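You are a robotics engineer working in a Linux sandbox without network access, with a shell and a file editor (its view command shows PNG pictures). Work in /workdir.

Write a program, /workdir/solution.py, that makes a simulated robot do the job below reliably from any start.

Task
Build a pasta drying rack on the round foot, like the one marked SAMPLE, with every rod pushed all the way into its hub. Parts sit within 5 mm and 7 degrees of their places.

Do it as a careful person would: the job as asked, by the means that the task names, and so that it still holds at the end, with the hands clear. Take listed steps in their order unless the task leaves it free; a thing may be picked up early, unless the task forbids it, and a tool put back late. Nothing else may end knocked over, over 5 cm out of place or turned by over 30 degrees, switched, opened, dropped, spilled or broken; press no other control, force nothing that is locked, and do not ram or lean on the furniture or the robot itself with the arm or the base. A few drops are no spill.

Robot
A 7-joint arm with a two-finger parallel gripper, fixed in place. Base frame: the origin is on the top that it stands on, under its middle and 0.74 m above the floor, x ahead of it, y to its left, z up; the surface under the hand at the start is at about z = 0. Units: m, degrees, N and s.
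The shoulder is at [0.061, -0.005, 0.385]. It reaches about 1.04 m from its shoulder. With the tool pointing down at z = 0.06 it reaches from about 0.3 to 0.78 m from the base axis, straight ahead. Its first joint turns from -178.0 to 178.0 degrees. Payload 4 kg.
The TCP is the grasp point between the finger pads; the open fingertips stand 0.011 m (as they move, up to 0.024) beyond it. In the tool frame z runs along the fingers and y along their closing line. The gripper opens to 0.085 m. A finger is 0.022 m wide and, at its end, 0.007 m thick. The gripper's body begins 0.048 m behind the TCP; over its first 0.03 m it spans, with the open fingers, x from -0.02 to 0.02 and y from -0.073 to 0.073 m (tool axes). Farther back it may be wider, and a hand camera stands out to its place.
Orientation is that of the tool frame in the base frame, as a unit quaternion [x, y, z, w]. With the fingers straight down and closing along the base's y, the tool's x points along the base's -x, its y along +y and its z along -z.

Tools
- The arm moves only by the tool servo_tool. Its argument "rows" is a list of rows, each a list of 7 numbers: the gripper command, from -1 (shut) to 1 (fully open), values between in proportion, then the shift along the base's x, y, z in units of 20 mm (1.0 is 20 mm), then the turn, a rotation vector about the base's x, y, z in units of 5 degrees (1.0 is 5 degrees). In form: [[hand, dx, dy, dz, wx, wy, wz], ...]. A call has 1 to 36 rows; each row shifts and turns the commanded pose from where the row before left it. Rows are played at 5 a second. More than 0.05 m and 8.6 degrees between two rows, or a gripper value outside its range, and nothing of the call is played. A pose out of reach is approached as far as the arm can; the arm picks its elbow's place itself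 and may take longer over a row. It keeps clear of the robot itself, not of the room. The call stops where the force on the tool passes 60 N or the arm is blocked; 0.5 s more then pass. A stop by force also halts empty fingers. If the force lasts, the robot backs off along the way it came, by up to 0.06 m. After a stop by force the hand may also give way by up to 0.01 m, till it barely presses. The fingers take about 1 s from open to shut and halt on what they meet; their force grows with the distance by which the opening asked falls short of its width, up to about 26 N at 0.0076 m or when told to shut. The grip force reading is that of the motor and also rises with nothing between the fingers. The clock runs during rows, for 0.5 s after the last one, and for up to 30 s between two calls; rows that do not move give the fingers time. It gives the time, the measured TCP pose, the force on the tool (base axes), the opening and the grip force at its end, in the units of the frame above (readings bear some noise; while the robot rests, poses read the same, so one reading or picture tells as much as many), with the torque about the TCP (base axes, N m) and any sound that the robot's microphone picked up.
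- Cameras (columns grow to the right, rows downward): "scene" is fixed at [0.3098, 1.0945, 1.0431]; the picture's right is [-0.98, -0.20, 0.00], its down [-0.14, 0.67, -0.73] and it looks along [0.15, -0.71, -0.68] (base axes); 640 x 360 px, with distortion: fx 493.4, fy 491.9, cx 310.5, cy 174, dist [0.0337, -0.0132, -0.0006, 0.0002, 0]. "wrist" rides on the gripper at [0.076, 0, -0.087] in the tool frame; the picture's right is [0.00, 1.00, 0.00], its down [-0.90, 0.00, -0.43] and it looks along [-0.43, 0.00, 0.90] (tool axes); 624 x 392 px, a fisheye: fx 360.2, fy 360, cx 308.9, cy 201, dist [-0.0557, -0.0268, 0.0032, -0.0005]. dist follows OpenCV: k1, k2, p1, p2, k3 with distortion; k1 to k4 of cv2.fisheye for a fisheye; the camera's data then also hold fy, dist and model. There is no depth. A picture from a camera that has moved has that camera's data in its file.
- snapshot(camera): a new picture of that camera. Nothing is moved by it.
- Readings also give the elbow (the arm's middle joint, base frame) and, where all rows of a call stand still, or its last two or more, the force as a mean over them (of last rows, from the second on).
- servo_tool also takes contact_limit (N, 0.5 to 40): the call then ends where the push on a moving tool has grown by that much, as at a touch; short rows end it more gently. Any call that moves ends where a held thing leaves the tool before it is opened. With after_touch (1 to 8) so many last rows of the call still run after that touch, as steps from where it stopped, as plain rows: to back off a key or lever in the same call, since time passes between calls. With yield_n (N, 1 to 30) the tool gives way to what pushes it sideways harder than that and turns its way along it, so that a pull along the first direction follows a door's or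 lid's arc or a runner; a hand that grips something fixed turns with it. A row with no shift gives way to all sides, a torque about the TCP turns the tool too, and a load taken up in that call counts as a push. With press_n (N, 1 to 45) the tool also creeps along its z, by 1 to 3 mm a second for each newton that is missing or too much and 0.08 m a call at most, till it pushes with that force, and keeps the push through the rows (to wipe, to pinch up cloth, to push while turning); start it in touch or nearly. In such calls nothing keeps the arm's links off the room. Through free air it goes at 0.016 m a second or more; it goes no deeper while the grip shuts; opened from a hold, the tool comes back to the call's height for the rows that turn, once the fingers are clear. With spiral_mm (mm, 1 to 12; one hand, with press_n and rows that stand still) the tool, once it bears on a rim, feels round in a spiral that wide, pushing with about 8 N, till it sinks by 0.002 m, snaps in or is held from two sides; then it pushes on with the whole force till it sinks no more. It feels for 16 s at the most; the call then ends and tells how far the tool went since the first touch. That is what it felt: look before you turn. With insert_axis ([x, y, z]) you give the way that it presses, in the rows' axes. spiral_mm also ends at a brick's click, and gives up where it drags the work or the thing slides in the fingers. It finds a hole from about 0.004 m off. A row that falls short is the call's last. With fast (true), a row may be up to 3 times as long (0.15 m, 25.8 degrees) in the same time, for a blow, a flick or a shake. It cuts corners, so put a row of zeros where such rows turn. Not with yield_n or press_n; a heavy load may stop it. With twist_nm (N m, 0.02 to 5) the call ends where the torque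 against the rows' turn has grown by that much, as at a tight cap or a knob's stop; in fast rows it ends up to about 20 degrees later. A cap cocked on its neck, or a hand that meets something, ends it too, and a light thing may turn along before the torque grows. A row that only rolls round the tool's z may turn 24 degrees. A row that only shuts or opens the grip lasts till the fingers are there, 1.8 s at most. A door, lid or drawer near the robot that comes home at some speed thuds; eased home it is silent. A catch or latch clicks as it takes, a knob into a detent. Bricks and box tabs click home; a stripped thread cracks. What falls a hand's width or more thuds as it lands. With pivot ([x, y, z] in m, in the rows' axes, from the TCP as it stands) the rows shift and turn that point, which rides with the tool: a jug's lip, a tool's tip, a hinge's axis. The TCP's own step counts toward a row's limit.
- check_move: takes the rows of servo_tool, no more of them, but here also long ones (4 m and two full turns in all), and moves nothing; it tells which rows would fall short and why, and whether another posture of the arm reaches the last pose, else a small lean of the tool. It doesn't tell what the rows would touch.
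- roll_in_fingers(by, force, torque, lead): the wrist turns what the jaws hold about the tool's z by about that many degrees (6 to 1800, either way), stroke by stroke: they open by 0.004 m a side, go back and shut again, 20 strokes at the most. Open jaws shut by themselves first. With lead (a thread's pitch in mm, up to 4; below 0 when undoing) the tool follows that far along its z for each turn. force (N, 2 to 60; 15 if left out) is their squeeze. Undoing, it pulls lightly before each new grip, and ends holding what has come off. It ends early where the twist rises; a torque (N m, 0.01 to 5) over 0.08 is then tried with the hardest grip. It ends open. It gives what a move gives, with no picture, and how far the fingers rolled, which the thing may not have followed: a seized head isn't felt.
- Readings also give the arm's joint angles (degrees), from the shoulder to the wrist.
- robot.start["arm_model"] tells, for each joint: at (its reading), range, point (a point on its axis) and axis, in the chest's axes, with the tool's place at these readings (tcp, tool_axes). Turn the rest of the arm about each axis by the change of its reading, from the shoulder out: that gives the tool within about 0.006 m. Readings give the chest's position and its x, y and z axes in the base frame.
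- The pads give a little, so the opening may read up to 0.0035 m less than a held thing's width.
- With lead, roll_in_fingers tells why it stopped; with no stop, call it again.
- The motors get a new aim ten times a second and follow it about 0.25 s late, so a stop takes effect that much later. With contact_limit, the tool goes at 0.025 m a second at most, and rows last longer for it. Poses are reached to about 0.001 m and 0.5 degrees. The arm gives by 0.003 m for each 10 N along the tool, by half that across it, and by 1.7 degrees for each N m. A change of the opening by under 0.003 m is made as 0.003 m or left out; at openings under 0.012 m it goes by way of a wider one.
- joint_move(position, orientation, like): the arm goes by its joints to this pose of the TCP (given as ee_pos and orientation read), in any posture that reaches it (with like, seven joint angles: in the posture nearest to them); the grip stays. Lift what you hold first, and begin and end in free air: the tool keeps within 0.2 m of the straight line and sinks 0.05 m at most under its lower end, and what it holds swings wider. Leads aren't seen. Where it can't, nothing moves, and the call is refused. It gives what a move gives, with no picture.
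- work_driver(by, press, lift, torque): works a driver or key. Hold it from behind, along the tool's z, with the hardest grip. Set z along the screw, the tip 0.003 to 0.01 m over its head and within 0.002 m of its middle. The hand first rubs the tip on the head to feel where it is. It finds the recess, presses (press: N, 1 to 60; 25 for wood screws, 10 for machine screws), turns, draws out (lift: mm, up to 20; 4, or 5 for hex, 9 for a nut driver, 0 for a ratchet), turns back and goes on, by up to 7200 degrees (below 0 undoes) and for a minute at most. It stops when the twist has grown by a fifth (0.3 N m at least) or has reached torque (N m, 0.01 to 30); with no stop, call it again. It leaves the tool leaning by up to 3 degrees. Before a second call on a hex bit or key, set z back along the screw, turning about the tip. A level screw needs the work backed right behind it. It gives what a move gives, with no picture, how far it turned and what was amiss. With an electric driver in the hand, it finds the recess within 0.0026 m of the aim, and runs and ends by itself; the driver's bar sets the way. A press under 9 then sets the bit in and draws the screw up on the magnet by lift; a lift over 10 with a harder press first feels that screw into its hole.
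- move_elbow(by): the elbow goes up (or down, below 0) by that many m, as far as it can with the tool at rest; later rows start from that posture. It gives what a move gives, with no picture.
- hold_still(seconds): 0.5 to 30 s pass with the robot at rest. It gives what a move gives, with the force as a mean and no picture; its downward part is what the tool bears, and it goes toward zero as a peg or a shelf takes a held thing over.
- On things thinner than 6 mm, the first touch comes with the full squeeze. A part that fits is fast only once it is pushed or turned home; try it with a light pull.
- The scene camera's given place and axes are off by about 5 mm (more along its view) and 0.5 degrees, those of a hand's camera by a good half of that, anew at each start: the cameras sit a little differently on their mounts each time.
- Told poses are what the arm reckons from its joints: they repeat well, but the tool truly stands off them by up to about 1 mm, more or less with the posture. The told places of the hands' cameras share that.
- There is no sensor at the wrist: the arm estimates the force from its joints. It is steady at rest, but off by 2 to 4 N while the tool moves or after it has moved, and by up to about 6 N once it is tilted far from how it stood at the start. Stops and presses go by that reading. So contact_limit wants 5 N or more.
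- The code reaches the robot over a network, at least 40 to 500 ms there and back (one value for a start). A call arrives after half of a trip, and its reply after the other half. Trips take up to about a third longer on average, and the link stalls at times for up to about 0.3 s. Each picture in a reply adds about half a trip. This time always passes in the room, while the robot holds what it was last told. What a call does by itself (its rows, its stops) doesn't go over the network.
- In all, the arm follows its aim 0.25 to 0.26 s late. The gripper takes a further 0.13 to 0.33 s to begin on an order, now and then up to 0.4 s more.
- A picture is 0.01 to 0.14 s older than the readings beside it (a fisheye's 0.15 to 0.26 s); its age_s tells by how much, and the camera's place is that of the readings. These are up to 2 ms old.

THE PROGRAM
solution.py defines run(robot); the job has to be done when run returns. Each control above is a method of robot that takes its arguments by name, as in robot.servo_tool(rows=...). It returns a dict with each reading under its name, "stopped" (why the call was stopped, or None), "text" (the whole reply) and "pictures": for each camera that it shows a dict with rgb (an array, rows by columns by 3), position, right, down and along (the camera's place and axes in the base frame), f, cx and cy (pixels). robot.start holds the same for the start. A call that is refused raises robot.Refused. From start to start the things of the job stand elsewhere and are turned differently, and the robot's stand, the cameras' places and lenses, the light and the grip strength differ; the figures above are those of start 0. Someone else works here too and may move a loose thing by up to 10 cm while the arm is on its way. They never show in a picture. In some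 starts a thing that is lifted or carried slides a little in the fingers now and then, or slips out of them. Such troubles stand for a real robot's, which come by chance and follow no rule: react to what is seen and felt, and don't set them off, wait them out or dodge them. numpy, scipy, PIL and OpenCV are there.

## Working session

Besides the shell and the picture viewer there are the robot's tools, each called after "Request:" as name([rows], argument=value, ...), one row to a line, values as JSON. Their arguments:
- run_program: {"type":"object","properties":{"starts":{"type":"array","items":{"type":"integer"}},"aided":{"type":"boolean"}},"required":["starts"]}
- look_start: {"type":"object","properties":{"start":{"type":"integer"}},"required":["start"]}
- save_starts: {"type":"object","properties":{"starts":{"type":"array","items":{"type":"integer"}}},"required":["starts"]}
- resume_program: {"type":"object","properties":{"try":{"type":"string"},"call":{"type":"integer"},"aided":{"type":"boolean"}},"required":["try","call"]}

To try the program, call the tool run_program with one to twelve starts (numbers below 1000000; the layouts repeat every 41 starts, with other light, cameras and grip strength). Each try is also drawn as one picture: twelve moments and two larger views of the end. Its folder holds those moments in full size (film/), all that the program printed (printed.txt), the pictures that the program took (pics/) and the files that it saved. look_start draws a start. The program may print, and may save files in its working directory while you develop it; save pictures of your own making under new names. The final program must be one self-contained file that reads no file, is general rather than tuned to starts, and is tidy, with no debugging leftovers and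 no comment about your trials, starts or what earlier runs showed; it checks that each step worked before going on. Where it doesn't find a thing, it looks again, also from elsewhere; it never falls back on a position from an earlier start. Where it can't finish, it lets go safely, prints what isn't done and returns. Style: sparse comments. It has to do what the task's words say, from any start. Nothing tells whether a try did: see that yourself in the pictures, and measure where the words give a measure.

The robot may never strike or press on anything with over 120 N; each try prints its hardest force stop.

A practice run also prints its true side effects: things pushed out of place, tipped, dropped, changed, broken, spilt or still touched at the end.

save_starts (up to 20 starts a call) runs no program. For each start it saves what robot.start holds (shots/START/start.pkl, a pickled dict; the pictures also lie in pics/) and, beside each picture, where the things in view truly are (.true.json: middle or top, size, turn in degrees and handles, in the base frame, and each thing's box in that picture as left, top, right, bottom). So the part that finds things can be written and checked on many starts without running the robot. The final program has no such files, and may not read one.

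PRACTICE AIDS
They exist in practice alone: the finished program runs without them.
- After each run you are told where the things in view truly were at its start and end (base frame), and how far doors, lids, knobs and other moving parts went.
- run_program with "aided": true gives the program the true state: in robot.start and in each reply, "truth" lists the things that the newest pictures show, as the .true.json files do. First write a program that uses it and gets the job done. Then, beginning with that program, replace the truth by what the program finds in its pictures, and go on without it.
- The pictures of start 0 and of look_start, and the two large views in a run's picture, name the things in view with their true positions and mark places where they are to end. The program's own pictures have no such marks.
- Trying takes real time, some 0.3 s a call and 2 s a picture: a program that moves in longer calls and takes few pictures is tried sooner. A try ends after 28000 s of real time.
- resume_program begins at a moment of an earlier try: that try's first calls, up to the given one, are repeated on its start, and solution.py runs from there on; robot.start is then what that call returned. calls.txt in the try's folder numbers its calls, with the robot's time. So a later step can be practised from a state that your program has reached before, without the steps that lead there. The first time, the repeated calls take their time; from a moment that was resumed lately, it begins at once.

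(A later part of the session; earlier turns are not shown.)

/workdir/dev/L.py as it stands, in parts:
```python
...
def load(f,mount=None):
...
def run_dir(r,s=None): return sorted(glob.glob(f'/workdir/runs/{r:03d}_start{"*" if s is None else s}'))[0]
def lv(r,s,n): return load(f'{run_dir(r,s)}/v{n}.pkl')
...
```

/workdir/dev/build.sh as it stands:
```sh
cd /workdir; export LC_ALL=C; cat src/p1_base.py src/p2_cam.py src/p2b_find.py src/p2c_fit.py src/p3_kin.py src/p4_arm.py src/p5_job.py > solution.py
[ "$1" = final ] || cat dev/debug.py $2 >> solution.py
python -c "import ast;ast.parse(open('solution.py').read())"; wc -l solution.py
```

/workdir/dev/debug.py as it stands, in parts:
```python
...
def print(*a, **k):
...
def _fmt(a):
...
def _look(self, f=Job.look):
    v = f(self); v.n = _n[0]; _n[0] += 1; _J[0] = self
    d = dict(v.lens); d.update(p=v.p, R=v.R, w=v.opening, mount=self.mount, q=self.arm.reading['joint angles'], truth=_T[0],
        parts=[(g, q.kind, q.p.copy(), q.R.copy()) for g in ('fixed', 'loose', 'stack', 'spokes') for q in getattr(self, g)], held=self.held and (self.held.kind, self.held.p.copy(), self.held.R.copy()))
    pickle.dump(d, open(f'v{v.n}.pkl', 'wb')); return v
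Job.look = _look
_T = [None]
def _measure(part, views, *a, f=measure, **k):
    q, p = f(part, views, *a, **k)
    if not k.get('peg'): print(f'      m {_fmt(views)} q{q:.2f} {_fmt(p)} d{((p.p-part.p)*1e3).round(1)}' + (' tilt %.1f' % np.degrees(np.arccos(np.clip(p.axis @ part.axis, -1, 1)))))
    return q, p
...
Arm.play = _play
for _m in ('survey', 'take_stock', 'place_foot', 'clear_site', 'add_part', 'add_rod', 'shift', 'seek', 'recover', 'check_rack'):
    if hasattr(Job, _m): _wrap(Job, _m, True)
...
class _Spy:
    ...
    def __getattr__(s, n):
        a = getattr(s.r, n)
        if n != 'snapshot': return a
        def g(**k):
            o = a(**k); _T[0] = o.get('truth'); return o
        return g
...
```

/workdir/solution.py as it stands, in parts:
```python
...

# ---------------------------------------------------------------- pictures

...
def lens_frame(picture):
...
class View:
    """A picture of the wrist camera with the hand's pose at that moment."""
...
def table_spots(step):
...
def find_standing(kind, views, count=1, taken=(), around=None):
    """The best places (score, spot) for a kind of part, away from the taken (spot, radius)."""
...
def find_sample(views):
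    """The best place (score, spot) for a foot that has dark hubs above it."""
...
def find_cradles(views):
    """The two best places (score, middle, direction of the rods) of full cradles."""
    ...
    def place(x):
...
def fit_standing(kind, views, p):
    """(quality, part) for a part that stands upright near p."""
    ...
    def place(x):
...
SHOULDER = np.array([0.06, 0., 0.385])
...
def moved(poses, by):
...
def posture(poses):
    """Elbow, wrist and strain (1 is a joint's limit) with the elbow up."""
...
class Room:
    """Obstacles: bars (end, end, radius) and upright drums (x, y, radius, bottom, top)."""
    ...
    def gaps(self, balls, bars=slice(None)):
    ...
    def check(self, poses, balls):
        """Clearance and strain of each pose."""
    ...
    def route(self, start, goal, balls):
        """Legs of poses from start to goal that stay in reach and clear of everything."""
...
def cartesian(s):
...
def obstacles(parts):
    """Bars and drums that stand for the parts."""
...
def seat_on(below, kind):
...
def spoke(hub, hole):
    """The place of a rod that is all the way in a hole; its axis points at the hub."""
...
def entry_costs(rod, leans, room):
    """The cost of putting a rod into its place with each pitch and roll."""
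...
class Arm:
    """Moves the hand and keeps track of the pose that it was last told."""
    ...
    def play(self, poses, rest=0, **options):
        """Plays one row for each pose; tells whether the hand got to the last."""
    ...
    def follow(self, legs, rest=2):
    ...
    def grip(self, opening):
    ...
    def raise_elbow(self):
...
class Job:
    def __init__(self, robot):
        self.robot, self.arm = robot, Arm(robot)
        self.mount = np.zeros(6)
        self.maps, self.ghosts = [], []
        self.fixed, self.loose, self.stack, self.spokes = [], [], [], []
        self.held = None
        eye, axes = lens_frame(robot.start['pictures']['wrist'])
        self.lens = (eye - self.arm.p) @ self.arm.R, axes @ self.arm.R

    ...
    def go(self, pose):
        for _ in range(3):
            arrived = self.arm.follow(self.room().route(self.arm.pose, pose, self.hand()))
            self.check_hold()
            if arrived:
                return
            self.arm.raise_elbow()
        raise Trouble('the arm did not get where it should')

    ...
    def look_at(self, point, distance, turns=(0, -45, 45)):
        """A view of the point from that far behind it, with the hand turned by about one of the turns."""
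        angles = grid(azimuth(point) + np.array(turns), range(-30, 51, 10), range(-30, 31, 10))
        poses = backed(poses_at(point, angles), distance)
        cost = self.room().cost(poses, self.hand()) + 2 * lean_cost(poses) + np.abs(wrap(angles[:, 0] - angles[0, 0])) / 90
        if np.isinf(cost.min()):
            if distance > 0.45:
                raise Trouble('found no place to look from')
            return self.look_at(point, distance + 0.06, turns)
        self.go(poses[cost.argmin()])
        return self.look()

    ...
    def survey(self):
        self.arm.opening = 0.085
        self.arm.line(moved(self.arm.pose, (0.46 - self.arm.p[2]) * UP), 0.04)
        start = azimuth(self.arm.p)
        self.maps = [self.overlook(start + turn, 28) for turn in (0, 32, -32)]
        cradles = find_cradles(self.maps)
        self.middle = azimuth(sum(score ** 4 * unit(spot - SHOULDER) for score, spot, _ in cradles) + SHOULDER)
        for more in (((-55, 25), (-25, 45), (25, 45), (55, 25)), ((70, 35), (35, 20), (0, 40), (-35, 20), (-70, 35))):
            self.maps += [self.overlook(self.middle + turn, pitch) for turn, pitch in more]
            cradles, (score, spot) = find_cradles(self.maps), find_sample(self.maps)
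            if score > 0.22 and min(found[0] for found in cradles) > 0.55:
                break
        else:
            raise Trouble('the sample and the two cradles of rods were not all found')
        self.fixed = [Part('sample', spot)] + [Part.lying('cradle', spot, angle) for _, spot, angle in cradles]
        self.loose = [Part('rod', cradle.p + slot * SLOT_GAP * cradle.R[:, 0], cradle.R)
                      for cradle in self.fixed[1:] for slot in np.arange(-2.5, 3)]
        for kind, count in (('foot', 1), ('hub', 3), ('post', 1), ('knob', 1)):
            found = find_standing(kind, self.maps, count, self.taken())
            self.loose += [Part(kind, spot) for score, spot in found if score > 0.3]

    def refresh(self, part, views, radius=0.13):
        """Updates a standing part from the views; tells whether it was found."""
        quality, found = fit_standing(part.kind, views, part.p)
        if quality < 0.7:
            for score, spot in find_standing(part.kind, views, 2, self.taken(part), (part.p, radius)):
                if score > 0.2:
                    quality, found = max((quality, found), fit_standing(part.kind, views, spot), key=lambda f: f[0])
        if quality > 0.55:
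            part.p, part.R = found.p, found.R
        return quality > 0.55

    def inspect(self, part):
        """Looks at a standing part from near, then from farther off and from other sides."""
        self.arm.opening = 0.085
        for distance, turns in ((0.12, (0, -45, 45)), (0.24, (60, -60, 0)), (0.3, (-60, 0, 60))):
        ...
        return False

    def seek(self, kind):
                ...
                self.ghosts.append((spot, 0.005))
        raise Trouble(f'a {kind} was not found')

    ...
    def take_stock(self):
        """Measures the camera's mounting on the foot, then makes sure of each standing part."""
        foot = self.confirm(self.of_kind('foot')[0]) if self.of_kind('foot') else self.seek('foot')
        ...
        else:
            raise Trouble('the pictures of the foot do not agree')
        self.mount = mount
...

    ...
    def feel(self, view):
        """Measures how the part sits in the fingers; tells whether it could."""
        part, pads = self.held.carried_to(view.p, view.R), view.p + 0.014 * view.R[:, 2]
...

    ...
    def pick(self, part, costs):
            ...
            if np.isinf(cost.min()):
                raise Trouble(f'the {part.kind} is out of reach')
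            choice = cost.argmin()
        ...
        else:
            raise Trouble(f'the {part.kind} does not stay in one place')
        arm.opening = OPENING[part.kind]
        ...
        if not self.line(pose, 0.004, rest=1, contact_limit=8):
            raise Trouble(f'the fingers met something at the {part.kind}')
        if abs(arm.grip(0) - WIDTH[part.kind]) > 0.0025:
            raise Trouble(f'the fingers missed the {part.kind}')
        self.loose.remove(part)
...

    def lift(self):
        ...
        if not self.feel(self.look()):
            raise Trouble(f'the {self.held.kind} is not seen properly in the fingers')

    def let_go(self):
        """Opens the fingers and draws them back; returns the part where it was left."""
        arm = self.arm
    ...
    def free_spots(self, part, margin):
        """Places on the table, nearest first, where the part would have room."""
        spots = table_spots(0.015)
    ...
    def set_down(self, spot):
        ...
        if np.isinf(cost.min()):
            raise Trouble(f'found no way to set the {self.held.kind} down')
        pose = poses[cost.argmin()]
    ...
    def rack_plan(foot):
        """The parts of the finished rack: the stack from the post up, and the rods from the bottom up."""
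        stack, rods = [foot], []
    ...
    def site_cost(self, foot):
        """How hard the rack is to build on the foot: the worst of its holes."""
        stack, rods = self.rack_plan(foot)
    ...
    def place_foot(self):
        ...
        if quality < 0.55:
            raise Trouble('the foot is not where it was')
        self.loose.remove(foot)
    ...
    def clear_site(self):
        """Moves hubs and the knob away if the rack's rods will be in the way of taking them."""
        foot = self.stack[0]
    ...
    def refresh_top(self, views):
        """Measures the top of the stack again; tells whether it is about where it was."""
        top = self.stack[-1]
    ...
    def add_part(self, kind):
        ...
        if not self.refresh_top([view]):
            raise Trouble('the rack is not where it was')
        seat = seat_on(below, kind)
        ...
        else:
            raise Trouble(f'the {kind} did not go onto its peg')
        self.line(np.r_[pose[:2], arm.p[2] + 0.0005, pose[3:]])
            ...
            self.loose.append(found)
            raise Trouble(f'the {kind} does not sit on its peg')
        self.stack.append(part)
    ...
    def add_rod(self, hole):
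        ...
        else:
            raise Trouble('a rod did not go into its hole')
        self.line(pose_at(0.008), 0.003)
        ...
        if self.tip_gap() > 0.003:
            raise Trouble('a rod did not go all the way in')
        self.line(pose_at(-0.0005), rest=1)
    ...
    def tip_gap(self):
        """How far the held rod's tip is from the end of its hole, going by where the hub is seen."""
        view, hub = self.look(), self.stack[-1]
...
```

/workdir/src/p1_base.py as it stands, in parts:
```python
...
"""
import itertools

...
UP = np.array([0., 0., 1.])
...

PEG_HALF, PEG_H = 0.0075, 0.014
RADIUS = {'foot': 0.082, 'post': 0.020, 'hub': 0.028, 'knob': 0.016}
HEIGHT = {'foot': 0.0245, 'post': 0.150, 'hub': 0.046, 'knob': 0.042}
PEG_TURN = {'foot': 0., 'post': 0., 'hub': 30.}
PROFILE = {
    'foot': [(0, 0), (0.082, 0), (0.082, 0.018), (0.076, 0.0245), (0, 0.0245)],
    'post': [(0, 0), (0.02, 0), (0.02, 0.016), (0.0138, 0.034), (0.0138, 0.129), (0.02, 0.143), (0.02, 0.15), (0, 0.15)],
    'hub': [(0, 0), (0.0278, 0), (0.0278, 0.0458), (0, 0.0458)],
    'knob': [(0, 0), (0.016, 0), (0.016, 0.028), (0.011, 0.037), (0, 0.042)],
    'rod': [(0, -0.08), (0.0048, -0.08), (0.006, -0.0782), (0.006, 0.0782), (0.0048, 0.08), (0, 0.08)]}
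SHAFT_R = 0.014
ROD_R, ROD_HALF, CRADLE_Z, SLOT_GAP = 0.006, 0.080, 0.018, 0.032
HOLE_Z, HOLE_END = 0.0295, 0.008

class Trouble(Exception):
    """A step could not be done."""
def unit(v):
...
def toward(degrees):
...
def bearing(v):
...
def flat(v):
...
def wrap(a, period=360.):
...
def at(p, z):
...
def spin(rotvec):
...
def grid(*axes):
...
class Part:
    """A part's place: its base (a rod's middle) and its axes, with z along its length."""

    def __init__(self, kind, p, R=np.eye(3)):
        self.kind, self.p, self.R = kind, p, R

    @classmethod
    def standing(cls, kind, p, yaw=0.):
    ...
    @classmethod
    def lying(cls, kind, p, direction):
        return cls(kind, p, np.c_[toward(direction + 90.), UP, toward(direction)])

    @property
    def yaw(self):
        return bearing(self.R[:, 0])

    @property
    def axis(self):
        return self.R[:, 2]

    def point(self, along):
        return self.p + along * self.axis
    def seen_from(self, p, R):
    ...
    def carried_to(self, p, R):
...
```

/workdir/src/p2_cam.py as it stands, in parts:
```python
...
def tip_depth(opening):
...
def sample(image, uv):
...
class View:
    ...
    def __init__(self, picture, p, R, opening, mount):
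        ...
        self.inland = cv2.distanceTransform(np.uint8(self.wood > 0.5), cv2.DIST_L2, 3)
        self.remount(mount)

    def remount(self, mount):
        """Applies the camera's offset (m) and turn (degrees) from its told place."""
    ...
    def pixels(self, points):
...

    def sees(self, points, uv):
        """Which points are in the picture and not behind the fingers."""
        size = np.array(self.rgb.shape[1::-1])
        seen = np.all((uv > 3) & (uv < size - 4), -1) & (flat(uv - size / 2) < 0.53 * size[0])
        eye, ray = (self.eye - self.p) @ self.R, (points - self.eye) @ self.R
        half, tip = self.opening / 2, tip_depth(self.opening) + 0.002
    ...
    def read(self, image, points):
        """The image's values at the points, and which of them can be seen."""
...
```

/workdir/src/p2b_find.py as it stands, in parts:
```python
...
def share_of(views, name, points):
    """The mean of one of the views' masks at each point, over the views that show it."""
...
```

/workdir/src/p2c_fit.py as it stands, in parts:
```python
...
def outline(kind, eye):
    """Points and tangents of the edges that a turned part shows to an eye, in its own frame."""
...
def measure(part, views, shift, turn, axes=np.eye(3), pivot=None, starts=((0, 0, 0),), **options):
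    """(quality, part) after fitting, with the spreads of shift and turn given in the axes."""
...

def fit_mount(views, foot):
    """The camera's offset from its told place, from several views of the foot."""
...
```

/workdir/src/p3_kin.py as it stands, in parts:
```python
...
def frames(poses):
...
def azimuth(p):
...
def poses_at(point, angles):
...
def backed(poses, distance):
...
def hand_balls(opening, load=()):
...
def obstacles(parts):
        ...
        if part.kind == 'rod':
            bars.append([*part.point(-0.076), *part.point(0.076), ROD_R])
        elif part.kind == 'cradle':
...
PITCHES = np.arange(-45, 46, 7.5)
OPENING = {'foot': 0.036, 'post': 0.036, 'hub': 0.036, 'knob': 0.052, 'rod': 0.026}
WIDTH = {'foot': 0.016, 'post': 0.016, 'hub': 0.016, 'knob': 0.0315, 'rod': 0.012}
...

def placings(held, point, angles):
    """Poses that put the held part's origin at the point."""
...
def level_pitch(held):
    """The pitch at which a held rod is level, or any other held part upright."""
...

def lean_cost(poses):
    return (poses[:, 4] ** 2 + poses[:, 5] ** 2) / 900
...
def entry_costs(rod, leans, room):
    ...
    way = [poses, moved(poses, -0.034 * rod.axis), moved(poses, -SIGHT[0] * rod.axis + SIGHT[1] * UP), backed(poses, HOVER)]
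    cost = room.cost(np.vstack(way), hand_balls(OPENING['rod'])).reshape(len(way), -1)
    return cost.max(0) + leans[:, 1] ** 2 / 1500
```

```bash
cd /workdir && cp -r src src_v1 && python - <<'EOF'
import re
def sub(f, a, b, n=1):
    s = open(f).read(); assert s.count(a) >= 1, (f, a); open(f, 'w').write(s.replace(a, b) if n == 0 else s.replace(a, b, n))

f = 'src/p1_base.py'
sub(f, "RADIUS = {'foot': 0.082, 'post': 0.020, 'hub': 0.028, 'knob': 0.016}", "RADIUS = {'foot': 0.082, 'post': 0.020, 'hub': 0.028, 'knob': 0.016, 'rod': 0.006}")
sub(f, "PEG_TURN = {", "MIDDLE = {'foot': 0.012, 'post': 0.080, 'hub': 0.023, 'knob': 0.020, 'rod': 0.}\nRESTING_TILTS = {'foot': (0,), 'post': (0, 90), 'hub': (0, 90, 146, 180), 'knob': (0, 90, 119), 'rod': (90,)}\nPEG_TURN = {")
sub(f, "ROD_R, ROD_HALF, CRADLE_Z, SLOT_GAP = 0.006, 0.080, 0.018, 0.032\nHOLE_Z, HOLE_END = 0.0295, 0.008", "ROD_HALF, CRADLE_Z, SLOT_GAP = 0.080, 0.018, 0.032\nHOLE_Z, HOLE_END, DROOP = 0.029, 0.008, 2.6")
sub(f, "PEG_HALF, PEG_H = 0.0075, 0.014", "ORDER = ('foot', 'post', 'hub', 'hub', 'hub', 'knob')\nPEG_HALF, PEG_H = 0.0075, 0.014")
sub(f, '''    def __init__(self, kind, p, R=np.eye(3)):
        self.kind, self.p, self.R = kind, p, R
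''', '''    def __init__(self, kind, p, R=np.eye(3), cradled=False):
        self.kind, self.p, self.R, self.cradled = kind, p, R, cradled
''')
sub(f, '''    def lying(cls, kind, p, direction):
        return cls(kind, p, np.c_[toward(direction + 90.), UP, toward(direction)])
''', '''    def lying(cls, kind, p, direction, tilt=90.):
        return cls(kind, p, spin(UP * (direction + 90.)) @ spin([tilt, 0, 0]))

    @classmethod
    def resting(cls, kind, spot, direction, tilt):
        """The part with its middle over the spot and its lowest point at the spot's height."""
        part = cls.lying(kind, spot, direction, tilt)
        r, z = np.array(PROFILE[kind] + ([(PEG_HALF, HEIGHT[kind] + PEG_H)] if kind in PEG_TURN else [])).T
        part.p = spot + at(-MIDDLE[kind] * part.axis, (r * flat(part.axis) - z * part.axis[2]).max())
        return part
''')
sub(f, '''    def point(self, along):''', '''    @property
    def upright(self):
        return self.kind != 'rod' and self.axis[2] > 0.993

    @property
    def middle(self):
        return self.point(MIDDLE[self.kind])

    def point(self, along):''')

f = 'src/p2_cam.py'
sub(f, "        self.remount(mount)\n", "        self.hidden = None\n        self.remount(mount)\n")
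sub(f, '''    def sees(self, points, uv):
        """Which points are in the picture and not behind the fingers."""''', '''    def hide(self, bars):
        """Leaves out of the picture what these bars (end, end, radius) cover."""
        self.hidden = np.zeros(self.wood.shape, np.float32)
        for bar in bars:
            points = np.linspace(bar[:3], bar[3:6], 40)
            for (u, v), distance in zip(self.pixels(points), np.linalg.norm(points - self.eye, axis=1)):
                cv2.circle(self.hidden, (int(u), int(v)), int(self.lens['f'] * (bar[6] + 0.003) / distance), 1., -1)

    def sees(self, points, uv):
        """Which points are in the picture and neither hidden nor behind the fingers."""''')
sub(f, "        eye, ray = (self.eye - self.p)", "        if self.hidden is not None:\n            seen &= sample(self.hidden, uv) < 0.5\n        eye, ray = (self.eye - self.p)")

f = 'src/p2b_find.py'
s = open(f).read() + '''

def stray_wood(kind, views):
    """Middles of the patches of wood on the table that could be such a part, likeliest first."""
    step = 0.003
    points = np.dstack([*(np.mgrid[-120:360, -290:320] * step), np.full((480, 610), RADIUS[kind])])
    wood, table = (share_of(views, name, points) for name in ('wood', 'table'))
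    labels, _ = ndimage.label(ndimage.binary_opening(wood > 0.8))
    area, found = 2 * RADIUS[kind] * HEIGHT.get(kind, 2 * ROD_HALF) / step ** 2, []
    for label, count in enumerate(np.bincount(labels.ravel())):
        if label and area / 8 < count < 4 * area:
            patch = labels == label
            around = table[ndimage.binary_dilation(patch, iterations=6) & ~patch].mean()
            found.append((around * min(count / area, area / count) ** 0.5, at(points[patch].mean(0), 0)))
    return [spot for score, spot in sorted(found, key=lambda f: -f[0]) if score > 0.15]
'''
open(f, 'w').write(s)

f = 'src/p2c_fit.py'
sub(f, "def fit_mount(", '''def fallen_guesses(kind, view, spot, count=4):
    """The likeliest ways for a part to rest near the spot, going by the edges in one view."""
    spots = spot + grid(*[np.arange(-0.14, 0.14, 0.004)] * 2, [0])
    spots = spots[view.read(view.wood, spots + RADIUS[kind] * UP)[0] > 0.5]
    step = {'rod': 3, 'post': 5}.get(kind, 15)
    ways = [(turn, tilt) for tilt in RESTING_TILTS[kind] for turn in range(0, (180 if kind == 'rod' else 360) if tilt % 180 else 1, step)]
    scores = np.zeros((len(ways), len(spots)))
    for score, way in zip(scores, ways if len(spots) else ()):
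        part = Part.resting(kind, np.zeros(3), *way)
        edge, along = (a @ part.R.T for a in outline(kind, (view.eye - spot - part.p) @ part.R))
        edge, along = (a[np.linspace(0, len(a) - 1, 44).astype(int)] for a in (edge + part.p, along))
        across = 0.0025 * unit(np.cross(along, view.eye - spot - edge))
        ends = PROFILE[kind][0][1] + 0.003, PROFILE[kind][-1][1] - 0.003 + PEG_H * (kind in PEG_TURN)
        wood, seen = view.read(view.wood, spots[:, None] + part.point(np.linspace(*ends, 14)[:, None]))
        solid = (1 - ((1 - wood) * seen).mean(1)) ** 6 * (seen.mean(1) > 0.25)
        keep = solid > 0.3
        if keep.any():
            (a, seen_a), (b, seen_b) = (view.read(view.smooth, spots[keep, None] + edge + k * across) for k in (-1, 1))
            seen = seen_a & seen_b
            score[keep] = solid[keep] * (np.tanh(np.linalg.norm(a - b, axis=-1) / 45) * seen).sum(1) / (seen.sum(1) + 15)
    guesses, (turns, tilts) = [], np.array(ways).T
    while len(guesses) < count and scores.max(initial=0) > 0.15:
        i, j = np.unravel_index(scores.argmax(), scores.shape)
        guesses.append(Part.resting(kind, spots[j], *ways[i]))
        alike = (tilts == tilts[i]) & (np.abs(wrap(turns - turns[i], 180 if kind == 'rod' else 360)) < 25)
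        scores[np.ix_(alike, flat(spots - spots[j]) < 0.02)] = 0
    return guesses


def fit_fallen(kind, views, spot):
    """(quality, part) for a part that rests near the spot in any way, on the table or on other things."""
    found = [(0., None)]
    for view in views:
        for guess in fallen_guesses(kind, view, spot):
            ray, slopes = view.eye - guess.middle, (0, 10, -10) if kind in ('rod', 'post') else (0,)
            axes = Part.lying(kind, guess.p, guess.yaw - 90).R
            for rise, slope in grid([0, 0.012, 0.024], slopes):
                turned = spin(slope * axes[:, 0]) @ guess.R
                part = Part(kind, guess.middle + ray * rise / ray[2] - MIDDLE[kind] * turned[:, 2], turned)
                quality, part = measure(part, views, [0.008] * 3, [8, 8, 0], part.R, part.middle)
                if kind in PEG_TURN:
                    quality -= 0.2 * (1 - share_of(views, 'wood', part.point(HEIGHT[kind] + 0.008)[None])[0])
                if part.middle[2] > RADIUS[kind] * (kind != 'foot') - 0.008:
                    found.append((quality, part))
    return max(found, key=lambda f: f[0])


def fit_spoke(rod, views):
    """(quality, rod) for a rod in its hole, which may stand out of it by some way."""
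    mouth = rod.point(ROD_HALF - 0.01)
    sag = spin(-DROOP * rod.R[:, 0])
    rod, axes = Part('rod', mouth + sag @ (rod.p - mouth), sag @ rod.R), rod.R
    found = [measure(rod, views, [0.001, 0.0005, 0.006], [0.7, 3, 0], axes, mouth, [(0, 0, -out)]) for out in (0, 0.007, 0.014)]
    return max(found, key=lambda f: f[0] - 4 * flat(f[1].p - rod.p))


def fit_mount(''')

f = 'src/p3_kin.py'
sub(f, "*part.point(0.076), ROD_R])", "*part.point(0.076), RADIUS['rod']])")
s = open(f).read()
a, b = s.index("OPENING = {"), s.index("def placings(")
s = s[:a] + '''BODY_WIDTH = {'post': 0.0276, 'hub': 0.055, 'knob': 0.0315, 'rod': 0.012}
HOVER, SIGHT = 0.07, (-0.022, 0.058)


def by_peg(part):
    return part.upright and part.kind in PEG_TURN


def grip_width(part):
    return 0.016 if by_peg(part) else BODY_WIDTH[part.kind]


def gape(width):
    """The opening with which the fingers go around something that wide."""
    return width + min(0.02, 1.2 * width)


def grasp_angles(part):
    if by_peg(part):
        return grid(part.yaw + PEG_TURN[part.kind] + np.arange(4) * 90, PITCHES, [0])
    if part.upright:
        return grid(azimuth(part.p) + np.arange(0, 360, 30), PITCHES, [0])
    headings = bearing(part.axis) + np.array([0, 180])
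    if part.kind == 'rod':
        return grid(headings, PITCHES[1:-1] if part.cradled else PITCHES, [-20, -10, 0, 10, 20])
    angles = grid(headings, np.arange(-60, 61, 7.5), [0])
    slant = np.abs(frames(poses_at(part.p, angles))[..., 2] @ part.axis)
    return angles[slant < (0.8 if part.kind == 'post' else 1)]


def grasps(part, angles):
    """Poses that take a standing part by its peg, if it has one, and else by its body."""
    pitch, roll = np.radians(angles[:, 1:2]), np.radians(angles[:, 2:])
    steep = np.cos(pitch) * np.cos(roll)
    corner = 0.011 * np.abs(np.sin(pitch)) * np.cos(roll) + 0.02 * np.abs(np.sin(roll))
    point, inset = part.middle, 0.011 + 0 * pitch
    if by_peg(part):
        point = part.point(HEIGHT[part.kind]) + (0.0015 + corner + 0.011 * steep) * UP
    elif part.kind == 'rod':
        point = part.point(0.02 * np.sign(toward(angles[:, 0]) @ part.axis)[:, None])
        inset = np.minimum(((0.0125 if part.cradled or part.p[2] > 0.1 else 0.0048) - corner) / steep, 0.0104)
    elif not part.upright:
        inset = np.minimum((RADIUS[part.kind] - 0.003 - corner) / steep, 0.008)
    return backed(poses_at(point, angles), tip_depth(grip_width(part)) - inset)


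def in_hand(part, pose, p, R):
    """A part in the tool's frame, once the fingers have shut on it and squared it."""
    if part.upright:
        held = Part.standing(part.kind, part.p, pose[3] - PEG_TURN.get(part.kind, 0))
    else:
        sense = np.sign(toward(pose[3]) @ part.axis)
        tilt = np.degrees(np.arccos(part.axis[2] * (sense if part.kind == 'rod' else 1)))
        held = Part.lying(part.kind, part.p, pose[3] + 180 * (sense < 0 and part.kind != 'rod'), tilt)
        held.p = part.middle - MIDDLE[part.kind] * held.axis
    held = held.seen_from(p, R)
    held.p[1] = 0
    return held


''' + s[b:]
s = s.replace('''def lean_cost(poses):''', '''def resting_pitch(held):
    """The pitch for setting a held part down, and its tilt then: upright if the hand can, else lying."""
    pitch = level_pitch(held)
    if held.kind == 'rod':
        return pitch, 90
    return (pitch, 0) if abs(pitch) < 62 else (pitch - 90 * np.sign(pitch), 90)


def set_poses(held, spot, headings):
    pitch, tilt = resting_pitch(held)
    height = Part.resting(held.kind, spot, 0, tilt).middle[2]
    return placings(Part(held.kind, held.middle), at(spot, height), grid(headings, [pitch], [0]))


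def lean_cost(poses):''')
s = s.replace("hand_balls(OPENING['rod'])", "hand_balls(gape(BODY_WIDTH['rod']))")
open(f, 'w').write(s)
EOF
grep -n "ROD_R\|OPENING\|WIDTH\[" src/p[1-4]*.py
```

```text
src/p3_kin.py:185:    return 0.016 if by_peg(part) else BODY_WIDTH[part.kind]
src/p3_kin.py:280:    cost = room.cost(np.vstack(way), hand_balls(gape(BODY_WIDTH['rod']))).reshape(len(way), -1)
```

```bash
cd /workdir && cat > src/p5_job.py <<'EOF'


# ---------------------------------------------------------------- the job

class Job:
    def __init__(self, robot):
        self.robot, self.arm = robot, Arm(robot)
        self.mount = np.zeros(6)
        self.maps, self.ghosts = [], []
        self.fixed, self.loose, self.lost, self.stack, self.spokes = [], [], [], [], {}
        self.held, self.span = None, 0.
        self.setbacks, self.rng = 0, np.random.default_rng(0)
        eye, axes = lens_frame(robot.start['pictures']['wrist'])
        self.lens = (eye - self.arm.p) @ self.arm.R, axes @ self.arm.R

    # ------------------------------------------------------------ moving and looking

    def parts(self):
        return self.fixed + self.loose + self.stack + list(self.spokes.values())

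    def room(self, without=(), extra=()):
        return Room(*obstacles(part for part in self.parts() + list(extra) if part not in without))

    def hand(self):
        return hand_balls(self.arm.width, self.held.balls()) if self.held else hand_balls(self.arm.opening)

    def carried(self):
        return self.held.carried_to(self.arm.p, self.arm.R)

    def variety(self, count):
        """Small random costs that make a repeated attempt choose differently."""
        return 0.7 * self.setbacks * self.rng.random(count)

    def check_hold(self):
        if self.held and self.arm.width < self.span - 0.004:
            self.lost.append(self.carried())
            self.held = None
            raise Trouble(f'the {self.lost[-1].kind} slipped out of the fingers')

    def go(self, pose):
        for _ in range(3):
            arrived = self.arm.follow(self.room().route(self.arm.pose, pose, self.hand()))
            self.check_hold()
            if arrived:
                return
            self.arm.raise_elbow()
        raise Trouble('the arm did not get where it should')

    def line(self, pose, step=0.02, rest=0, **options):
        arrived = self.arm.line(pose, step, rest, **options)
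        self.check_hold()
        return arrived

    def trace(self, poses):
        self.arm.play(np.array(poses), rest=2)
        self.check_hold()

    def look(self):
        reply = self.robot.snapshot(camera='wrist')
        picture, self.arm.width = reply['pictures']['wrist'], reply.get('grip_width', self.arm.width)
        self.check_hold()
        eye, axes = lens_frame(picture)
        R = Rot.from_matrix(axes.T @ self.lens[1]).as_matrix()
        return View(picture, eye - R @ self.lens[0], R, self.arm.width, self.mount)

    def look_at(self, point, distance, turns=(0, -45, 45)):
        """A view of the point from that far behind it, with the hand turned by about one of the turns."""
        self.arm.opening = 0.085
        angles = grid(azimuth(point) + np.array(turns), range(-30, 51, 10), range(-30, 31, 10))
        poses = backed(poses_at(point, angles), distance)
        cost = self.room().cost(poses, self.hand()) + 2 * lean_cost(poses) + np.abs(wrap(angles[:, 0] - angles[0, 0])) / 90
        if np.isinf(cost.min()):
            if distance > 0.45:
                raise Trouble('found no place to look from')
            return self.look_at(point, distance + 0.06, turns)
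        self.go(poses[np.argmin(cost + self.variety(len(cost)) / 2)])
        return self.look()

    def look_twice(self, point, distance):
        return [self.look_at(point, distance, turns) for turns in ((70, 35, 105), (-70, -35, -105))]

    def overlook(self, direction, pitch):
        self.arm.opening = 0.085
        self.go(cartesian(np.array([[np.clip(direction, -80, 88), 0.275 + 0.005 * pitch, 0.47, 0, pitch, 0]]))[0])
        return self.look()

    def without_known(self, views):
        """The views with all known things left out, but for the foot, on which a part may lie."""
        bars, drums = obstacles(part for part in self.parts() if part.kind != 'foot')
        for view in views:
            view.hide(bars + [[x, y, low, x, y, high, r] for x, y, r, low, high in drums if r < 0.1])
        return views

    # ------------------------------------------------------------ finding the parts

    def of_kind(self, kind):
        return [part for part in self.loose if part.kind == kind]

    def taken(self, but=None):
        spots = [(part.p, RADIUS[part.kind]) for part in self.loose + self.stack[:1] if part is not but and part.upright]
        for part in self.fixed:
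            if part.kind == 'sample':
                spots.append((part.p, 0.1))
            else:
                spots += [(part.p + part.R @ [x, 0, z], 0.04) for x, z in grid([-0.06, 0, 0.06], [-0.04, 0.04])]
        return spots

    def survey(self):
        self.arm.opening = 0.085
        self.arm.line(moved(self.arm.pose, (0.46 - self.arm.p[2]) * UP), 0.04)
        start = azimuth(np.array(self.robot.start['ee_pos'])) + 7 * self.setbacks
        self.maps = [self.overlook(start + turn, 28) for turn in (0, 32, -32)]
        cradles = find_cradles(self.maps)
        self.middle = azimuth(sum(score ** 4 * unit(spot - SHOULDER) for score, spot, _ in cradles) + SHOULDER)
        for more in (((-55, 25), (-25, 45), (25, 45), (55, 25)), ((70, 35), (35, 20), (0, 40), (-35, 20), (-70, 35))):
            self.maps += [self.overlook(self.middle + turn, pitch) for turn, pitch in more]
            cradles, (score, spot) = find_cradles(self.maps), find_sample(self.maps)
            if min(score / 0.22, *(found[0] / 0.55 for found in cradles)) > 0.85 ** self.setbacks:
                break
        else:
            raise Trouble('the sample and the two cradles of rods were not all found')
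        self.fixed = [Part('sample', spot)] + [Part.lying('cradle', spot, angle) for _, spot, angle in cradles]
        self.loose = [Part('rod', cradle.p + slot * SLOT_GAP * cradle.R[:, 0], cradle.R, cradled=True)
                      for cradle in self.fixed[1:] for slot in np.arange(-2.5, 3)]
        for kind in dict.fromkeys(sorted(ORDER, key=RADIUS.get, reverse=True)):
            found = find_standing(kind, self.maps, ORDER.count(kind), self.taken())
            self.loose += [Part(kind, spot) for score, spot in found if score > 0.3]

    def refresh(self, part, views, radius=0.13):
        """Updates a standing part from the views; tells whether it was found."""
        quality, found = fit_standing(part.kind, views, part.p)
        if quality < 0.7:
            for score, spot in find_standing(part.kind, views, 2, self.taken(part), (part.p, radius)):
                if score > 0.2:
                    quality, found = max((quality, found), fit_standing(part.kind, views, spot), key=lambda f: f[0])
        if quality > 0.55:
            part.p, part.R = found.p, found.R
        return quality > 0.55

    def refresh_lying(self, part, view):
        starts = [(0, 0, 0)] + [(x, 0, z) for x, z in grid([0, -0.005, 0.005], [0, -0.007, 0.007])[1:]]
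        axes = Part.lying(part.kind, part.p, bearing(part.axis)).R
        quality, found = measure(part, [view], [0.005, 0, 0.005], [0, 3, 0], axes, part.middle, starts)
        if quality > 0.55:
            part.p, part.R = found.p, found.R
        return quality > 0.55

    def inspect(self, part):
        """Looks at a standing part from near, then from farther off and from other sides."""
        for distance, turns in ((0.12, (0, -45, 45)), (0.24, (60, -60, 0)), (0.3, (-60, 0, 60))):
            if self.refresh(part, [self.look_at(part.point(HEIGHT[part.kind]), distance, turns)], distance + 0.02):
                return True
        return False

    def identify(self, kind, spot):
        """Looks for a part near the spot, however it lies, and adds it to the loose ones."""
        spot = at(spot, 0)
        for needed, distance in ((0.42, 0.24), (0.58, 0.16)):
            quality, part = fit_fallen(kind, self.without_known(self.look_twice(spot + 0.02 * UP, distance)), spot)
            if quality < needed:
                return None
            spot = at(part.middle, 0)
        if part.upright:
            part = Part(kind, at(part.p, part.p[2] * (part.p[2] > 0.006)))
        self.loose.append(part)
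        return part

    def seek(self, kind, near=None):
        """Finds one more part of the kind: near where it was last, else anywhere on the table."""
        def places():
            if near is not None:
                yield near
            self.maps = [self.overlook(self.middle + turn + 4 * self.setbacks, pitch)
                         for turn, pitch in ((-65, 25), (-40, 45), (-25, 15), (0, 45), (10, 15), (30, 45), (50, 20))]
            if kind != 'rod':
                yield from [spot for score, spot in find_standing(kind, self.maps, 1, self.taken()) if score > 0.4]
            yield from stray_wood(kind, self.without_known(self.maps))[:3]
            yield from [part.p for part in self.stack[:1] + self.fixed[1:]]

        for spot in places():
            part = self.identify(kind, spot)
            if part:
                return part
        raise Trouble(f'a {kind} was not found')

    def confirm(self, part):
        if self.inspect(part):
            return part
        self.loose.remove(part)
        return self.seek(part.kind, part.p)

    def take_stock(self):
        """Measures the camera's mounting on the foot, then makes sure of each standing part."""
        foot = self.confirm(self.of_kind('foot')[0]) if self.of_kind('foot') else self.seek('foot')
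        views = [self.look_at(foot.point(0.03), distance, (turn, turn / 2)) for turn, distance in
                 ((90, 0.21), (90, 0.09), (0, 0.09), (-90, 0.09), (-90, 0.21), (0, 0.21))]
        quality, self.mount = fit_mount(views, foot)
        if quality < 0.6:
            self.mount = np.zeros(6)
            raise Trouble('the pictures of the foot do not agree')
        self.refresh(foot, views)
        for view in self.maps:
            view.remount(self.mount)
        for part in sorted(self.loose, key=lambda part: azimuth(part.p)):
            if part.upright and part is not foot:
                self.confirm(part)
        for kind in ORDER:
            while len(self.of_kind(kind)) < ORDER.count(kind):
                self.seek(kind)

    # ------------------------------------------------------------ picking up and setting down

    def pick_costs(self, part, angles, extra=()):
        poses, balls = grasps(part, angles), hand_balls(gape(grip_width(part)))
        room = self.room([part], extra)
        return np.maximum(room.cost(backed(poses, 0.035), balls), room.cost(backed(poses, HOVER + 0.02), balls)) \
            + self.room([part] + self.loose + self.fixed[1:], extra).cost(moved(poses, 0.03 * UP), balls) / 4 \
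            + 2 * posture(poses)[2] ** 8 + lean_cost(poses)

    def feel(self, view):
        """Measures how the part sits in the fingers; tells whether it could."""
        part, pads = self.held.carried_to(view.p, view.R), view.p + 0.014 * view.R[:, 2]
        starts = [(0, 0, 0), (0, 0, 0.005), (0.005, 0, 0), (-0.005, 0, 0), (0.01, 0, 0.002), (-0.01, 0, 0.002),
                  (0, 0, 0.002, 0, 6), (0, 0, 0.002, 0, -6), (0, 0, 0.002, 0, 14), (0, 0, 0.002, 0, -14)]
        quality, found = measure(part, [view], [0.006, 0.0004, 0.005], [0, 6, 0.5], view.R, pads, starts)
        end, doubt = ROD_HALF * (part.kind == 'rod'), 0.004 if part.kind == 'post' else 0.002
        if np.linalg.norm(found.point(end) - part.point(end)) < doubt and found.axis @ part.axis > np.cos(np.radians(2)):
            found = measure(part, [view], [0.003, 0.0004, 0], [0, 1, 0.5], view.R, pads)[1]
        if quality > 0.55:
            self.held = found.seen_from(view.p, view.R)
        return quality > 0.55

    def pick(self, part, costs):
        """Shuts the fingers on a part with the grasp that suits costs(angles)."""
        arm, width = self.arm, grip_width(part)
        for _ in range(5):
            angles = grasp_angles(part)
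            cost = self.pick_costs(part, angles) + costs(angles) + self.variety(len(angles))
            if np.isinf(cost.min()):
                raise Trouble(f'the {part.kind} is out of reach')
            aimed = grasps(part, angles)[cost.argmin()]
            arm.opening = min(gape(width) + 0.02, 0.085)
            self.go(backed(aimed, HOVER))
            view = self.look()
            if not (self.refresh(part, [view]) or self.inspect(part) if part.upright else self.refresh_lying(part, view)):
                self.loose.remove(part)
                self.lost.append(part)
                raise Trouble(f'a {part.kind} is not where it was')
            poses = grasps(part, grasp_angles(part))
            pose = poses[np.abs(wrap(poses[:, 3:] - aimed[3:])).sum(1).argmin()]
            if flat(pose - aimed) < 0.012 and abs(wrap(pose[3] - aimed[3])) < 12 and flat(arm.p - view.p) < 0.002:
                break
        else:
            raise Trouble(f'the {part.kind} does not stay in one place')
        arm.opening = gape(width)
        self.line(backed(pose, 0.028), 0.015, rest=2)
        self.line(pose, 0.004, rest=1, contact_limit=8)
        if np.linalg.norm(arm.p - pose[:3]) > 0.003:
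            raise Trouble(f'the fingers met something at the {part.kind}')
        self.loose.remove(part)
        if abs(arm.grip(0) - width) > 0.0025:
            self.lost.append(part)
            raise Trouble(f'the fingers missed the {part.kind}')
        self.held, self.span = in_hand(part, arm.pose, arm.p, arm.R), width

    def lift(self):
        self.line(moved(self.arm.pose, 0.015 * UP), 0.006)
        way = unit(UP - 0.7 * self.arm.R[:, 2])
        self.line(moved(self.arm.pose, 0.06 * way), 0.02, rest=1)
        self.feel(self.look())

    def let_go(self):
        """Opens the fingers and draws them back; returns the part where it was left."""
        arm = self.arm
        part, self.held = self.carried(), None
        arm.grip(self.span + 0.014)
        self.line(backed(arm.pose, 0.03), 0.01)
        arm.opening = min(gape(self.span) + 0.02, 0.085)
        self.line(backed(arm.pose, HOVER - 0.03), rest=2)
        return part

    def place_costs(self, part, angles, point, headings, room):
        """For each grasp, the least cost of putting the part down at the point."""
        known, costs = {}, []
        for pose in grasps(part, angles):
            held = in_hand(part, pose, pose[:3], frames(pose))
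            pitch, tilt = resting_pitch(held)
            key = round(pitch), tilt
            if key not in known:
                known[key] = self.seat_costs(set_poses(held, point, headings), room, grip_width(part)).min() + tilt / 20
            costs.append(known[key])
        return np.array(costs)

    @staticmethod
    def seat_costs(poses, room, width):
        way = moved(poses, 0.03 * UP), moved(poses, 0.06 * UP), backed(poses, HOVER)
        return np.max([room.cost(p, hand_balls(gape(width))) for p in way], 0) + 2 * posture(poses)[2] ** 8

    def free_spots(self, part, margin):
        """Places on the table, nearest first, where the part would have room."""
        spots = table_spots(0.015)
        reach, size = flat(spots - SHOULDER), ROD_HALF if part.kind == 'rod' else RADIUS[part.kind]
        spots = spots[(reach > 0.27) & (reach < 0.66) & (np.abs(azimuth(spots) - self.middle) < 65) & (azimuth(spots) < 80)]
        room = Room(*obstacles(other for other in self.fixed + self.loose + self.stack if other is not part))
        room.drums = room.drums[1:]
        spots = spots[room.gaps(np.c_[spots + 0.02 * UP, np.full(len(spots), size)]) > margin]
        ring = spots[:, None] + (size + 0.02) * toward(np.arange(0, 360, 30.))
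        on_table = (share_of(self.maps, 'table', ring) > 0.3) | (flat(ring - part.p) < size + 0.05)
        spots = spots[on_table.mean(1) > 0.8]
        return spots[np.argsort(flat(spots - part.p))]

    def parking(self, part):
        """An open place on the table, in easy reach and away from the rack."""
        centre = next((other.p for other in self.stack + self.of_kind('foot') if other is not part), SHOULDER)
        for margin, apart in ((0.08, 0.3), (0.05, 0.27), (0.03, 0.22), (0.01, 0)):
            spots = self.free_spots(part, margin)
            spots = spots[flat(spots - centre) > apart]
            if len(spots):
                cost = flat(spots - part.p) + 3 * np.abs(flat(spots - SHOULDER) - 0.48) + self.variety(len(spots)) / 5
                return spots[cost.argmin()]
        raise Trouble(f'found no room for the {part.kind} on the table')

    def set_down(self, spot):
        poses = set_poses(self.held, spot, azimuth(spot) + np.arange(0, 360, 15))
        cost = self.seat_costs(poses, self.room(), self.span) + np.abs(poses[:, 3] - self.arm.pose[3]) / 400
        if np.isinf(cost.min()):
            raise Trouble(f'found no way to set the {self.held.kind} down')
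        pose = poses[cost.argmin()]
        self.go(moved(pose, 0.06 * UP))
        self.feel(self.look())
        pose = set_poses(self.held, spot, [pose[3]])[0]
        self.line(moved(pose, 0.012 * UP), 0.015)
        self.line(moved(pose, -0.001 * UP), 0.002, rest=1, contact_limit=8)
        tilt = resting_pitch(self.held)[1]
        part = self.let_go()
        part = Part.resting(part.kind, spot, bearing(part.axis), tilt) if tilt else Part.standing(part.kind, spot, part.yaw)
        self.loose.append(part)
        return part if tilt or self.refresh(part, [self.look()], 0.02) else self.confirm(part)

    def shift(self, part, spot):
        """Takes a part to a spot on the table, and stands it up there if it can."""
        headings = azimuth(spot) + np.arange(0, 360, 30)
        self.pick(part, lambda angles: self.place_costs(part, angles, spot, headings, self.room([part])))
        self.lift()
        return self.set_down(spot)

    # ------------------------------------------------------------ making room

    @staticmethod
    def rack_plan(foot):
        """The parts of the finished rack: the stack from the post up, and the rods from the bottom up."""
        stack, rods = [foot], []
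        for kind in ORDER[1:]:
            stack.append(seat_on(stack[-1], kind))
            if kind == 'hub':
                rods += [spoke(stack[-1], hole) for hole in range(4)]
        return stack[1:], rods

    def site_cost(self, foot):
        """How hard the rack is to build on the foot: the worst of its holes."""
        stack, rods = self.rack_plan(foot)
        room = self.room(self.loose + self.stack)
        if room.gaps(np.vstack([rod.balls() for rod in rods])).min() < 0.015:
            return np.inf
        angles = grid([-15, 0, 15], [-30, -15, 0, 15, 30])
        return max((entry_costs(rod, angles, room) + (angles[:, 0] / 15) ** 2).min() for rod in rods)

    def place_foot(self):
        """Moves the foot if the rack cannot be built where it stands, and squares its peg with the fingers."""
        foot = (self.of_kind('foot') or [self.seek('foot')])[0]
        here = self.site_cost(foot)
        if here > 2.5:
            sites = [(self.site_cost(Part('foot', spot, foot.R)) + 10 * flat(spot - foot.p), spot)
                     for spot in self.free_spots(foot, 0.02)[:120]]
            cost, spot = min(sites, key=lambda site: site[0], default=(np.inf, None))
            if cost < here - 0.5:
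                foot = self.shift(foot, spot)
        self.pick(foot, lambda angles: 0)
        foot = self.let_go()
        quality, found = measure(foot, [self.look()], [0.003, 0.003, 0], [0, 0, 0])
        if quality < 0.55:
            self.loose.append(foot)
            raise Trouble('the foot is not where it was')
        self.stack = [Part.standing('foot', at(found.p, 0), found.yaw)]

    def clear_site(self):
        """Moves hubs and the knob away if the rack's rods will be in the way of taking them."""
        foot = self.stack[0]
        stack, rods = self.rack_plan(foot)
        hubs = sorted(self.of_kind('hub'), key=lambda hub: flat(hub.p - foot.p))
        for part, level in zip(hubs[1:] + self.of_kind('knob'), (1, 2, 3)):
            built = stack[:1 + level] + rods[:4 * level]

            def cost_at(spot):
                there = Part(part.kind, spot, part.R)
                angles = grasp_angles(there)
                self.loose[self.loose.index(part)] = there
                cost = self.pick_costs(there, angles, built) + self.seat_choice(there, angles, stack[1 + level], built)
                self.loose[self.loose.index(there)] = part
                return cost.min()

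            if cost_at(part.p) > 4:
                spots = self.free_spots(part, 0.04)
                spots = spots[flat(spots - foot.p) > 0.27][:60:2]
                if len(spots):
                    self.shift(part, min(spots, key=lambda spot: cost_at(spot) + 5 * flat(spot - part.p)))

    # ------------------------------------------------------------ stacking

    def seat_choice(self, part, angles, seat, extra=()):
        headings = seat.yaw + PEG_TURN.get(part.kind, 0) + np.arange(4) * 90
        return self.place_costs(part, angles, seat.p, headings, self.room([part], extra))

    def refresh_top(self, views):
        """Measures the top of the stack again; tells whether it is about where it was."""
        top = self.stack[-1]
        starts = [(0, 0, 0), (0.006, 0, 0), (-0.006, 0, 0), (0, 0.006, 0), (0, -0.006, 0)]
        quality, found = measure(top, views, [0.004, 0.004, 0], [0, 0, 0], starts=starts)
        if quality > 0.45:
            top.p = found.p
        return quality > 0.45

    def sight(self, pose):
        """Measures the held part and the top of the stack in one picture."""
        self.go(pose)
        view = self.look()
        if not self.feel(view):
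            raise Trouble(f'the {self.held.kind} is not seen properly in the fingers')
        if not self.refresh_top([view]):
            raise Trouble('the rack is not where it was')

    def fetch(self, part, costs):
        """Picks a part up and lifts it; one that is awkward to take is first moved to a better place."""
        angles = grasp_angles(part)
        if np.isinf((self.pick_costs(part, angles) + costs(part, angles)).min()):
            part = self.shift(part, self.parking(part))
        self.pick(part, lambda angles: costs(part, angles))
        self.lift()

    def add_part(self, kind):
        arm, below = self.arm, self.stack[-1]
        part = min(self.of_kind(kind) or [self.seek(kind)], key=lambda part: flat(part.p - below.p))
        while not part.upright:
            part = self.shift(part, self.parking(part))
        self.fetch(part, lambda part, angles: self.seat_choice(part, angles, seat_on(below, kind)))
        seat = seat_on(below, kind)
        headings = seat.yaw + PEG_TURN.get(kind, 0) + np.arange(4) * 90
        poses = placings(self.held, seat.p, grid(headings, [level_pitch(self.held)], [0]))
        cost = self.seat_costs(poses, self.room(), self.span)
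        if np.isinf(cost.min()):
            raise Trouble(f'the {kind} sits badly in the fingers')
        pose = poses[cost.argmin()]
        sights = np.array([moved(pose, 0.045 * UP - back * toward(pose[3])) for back in (0.05, 0.04, 0.025)])
        for offset in ((0, 0), (0, 0), (0.0025, 0), (-0.0025, 0), (0, 0.0025), (0, -0.0025)):
            self.sight(sights[np.argmin(posture(sights)[2].clip(0.85))])
            if self.find_socket(seat_on(below, kind).p + spin(UP * pose[3])[:, :2] @ offset, pose[3]):
                break
        else:
            raise Trouble(f'the {kind} did not go onto its peg')
        self.straighten()
        if not self.check_seat(self.let_go()):
            raise Trouble(f'the {kind} does not sit on its peg')

    def find_socket(self, point, heading):
        """Tries the held part on the peg at several turns, and pushes it home at the one where it sinks most."""
        arm = self.arm

        def pose_at(turn):
            return placings(self.held, point, [[heading + turn, level_pitch(self.held), 0]])[0]

        def rise():
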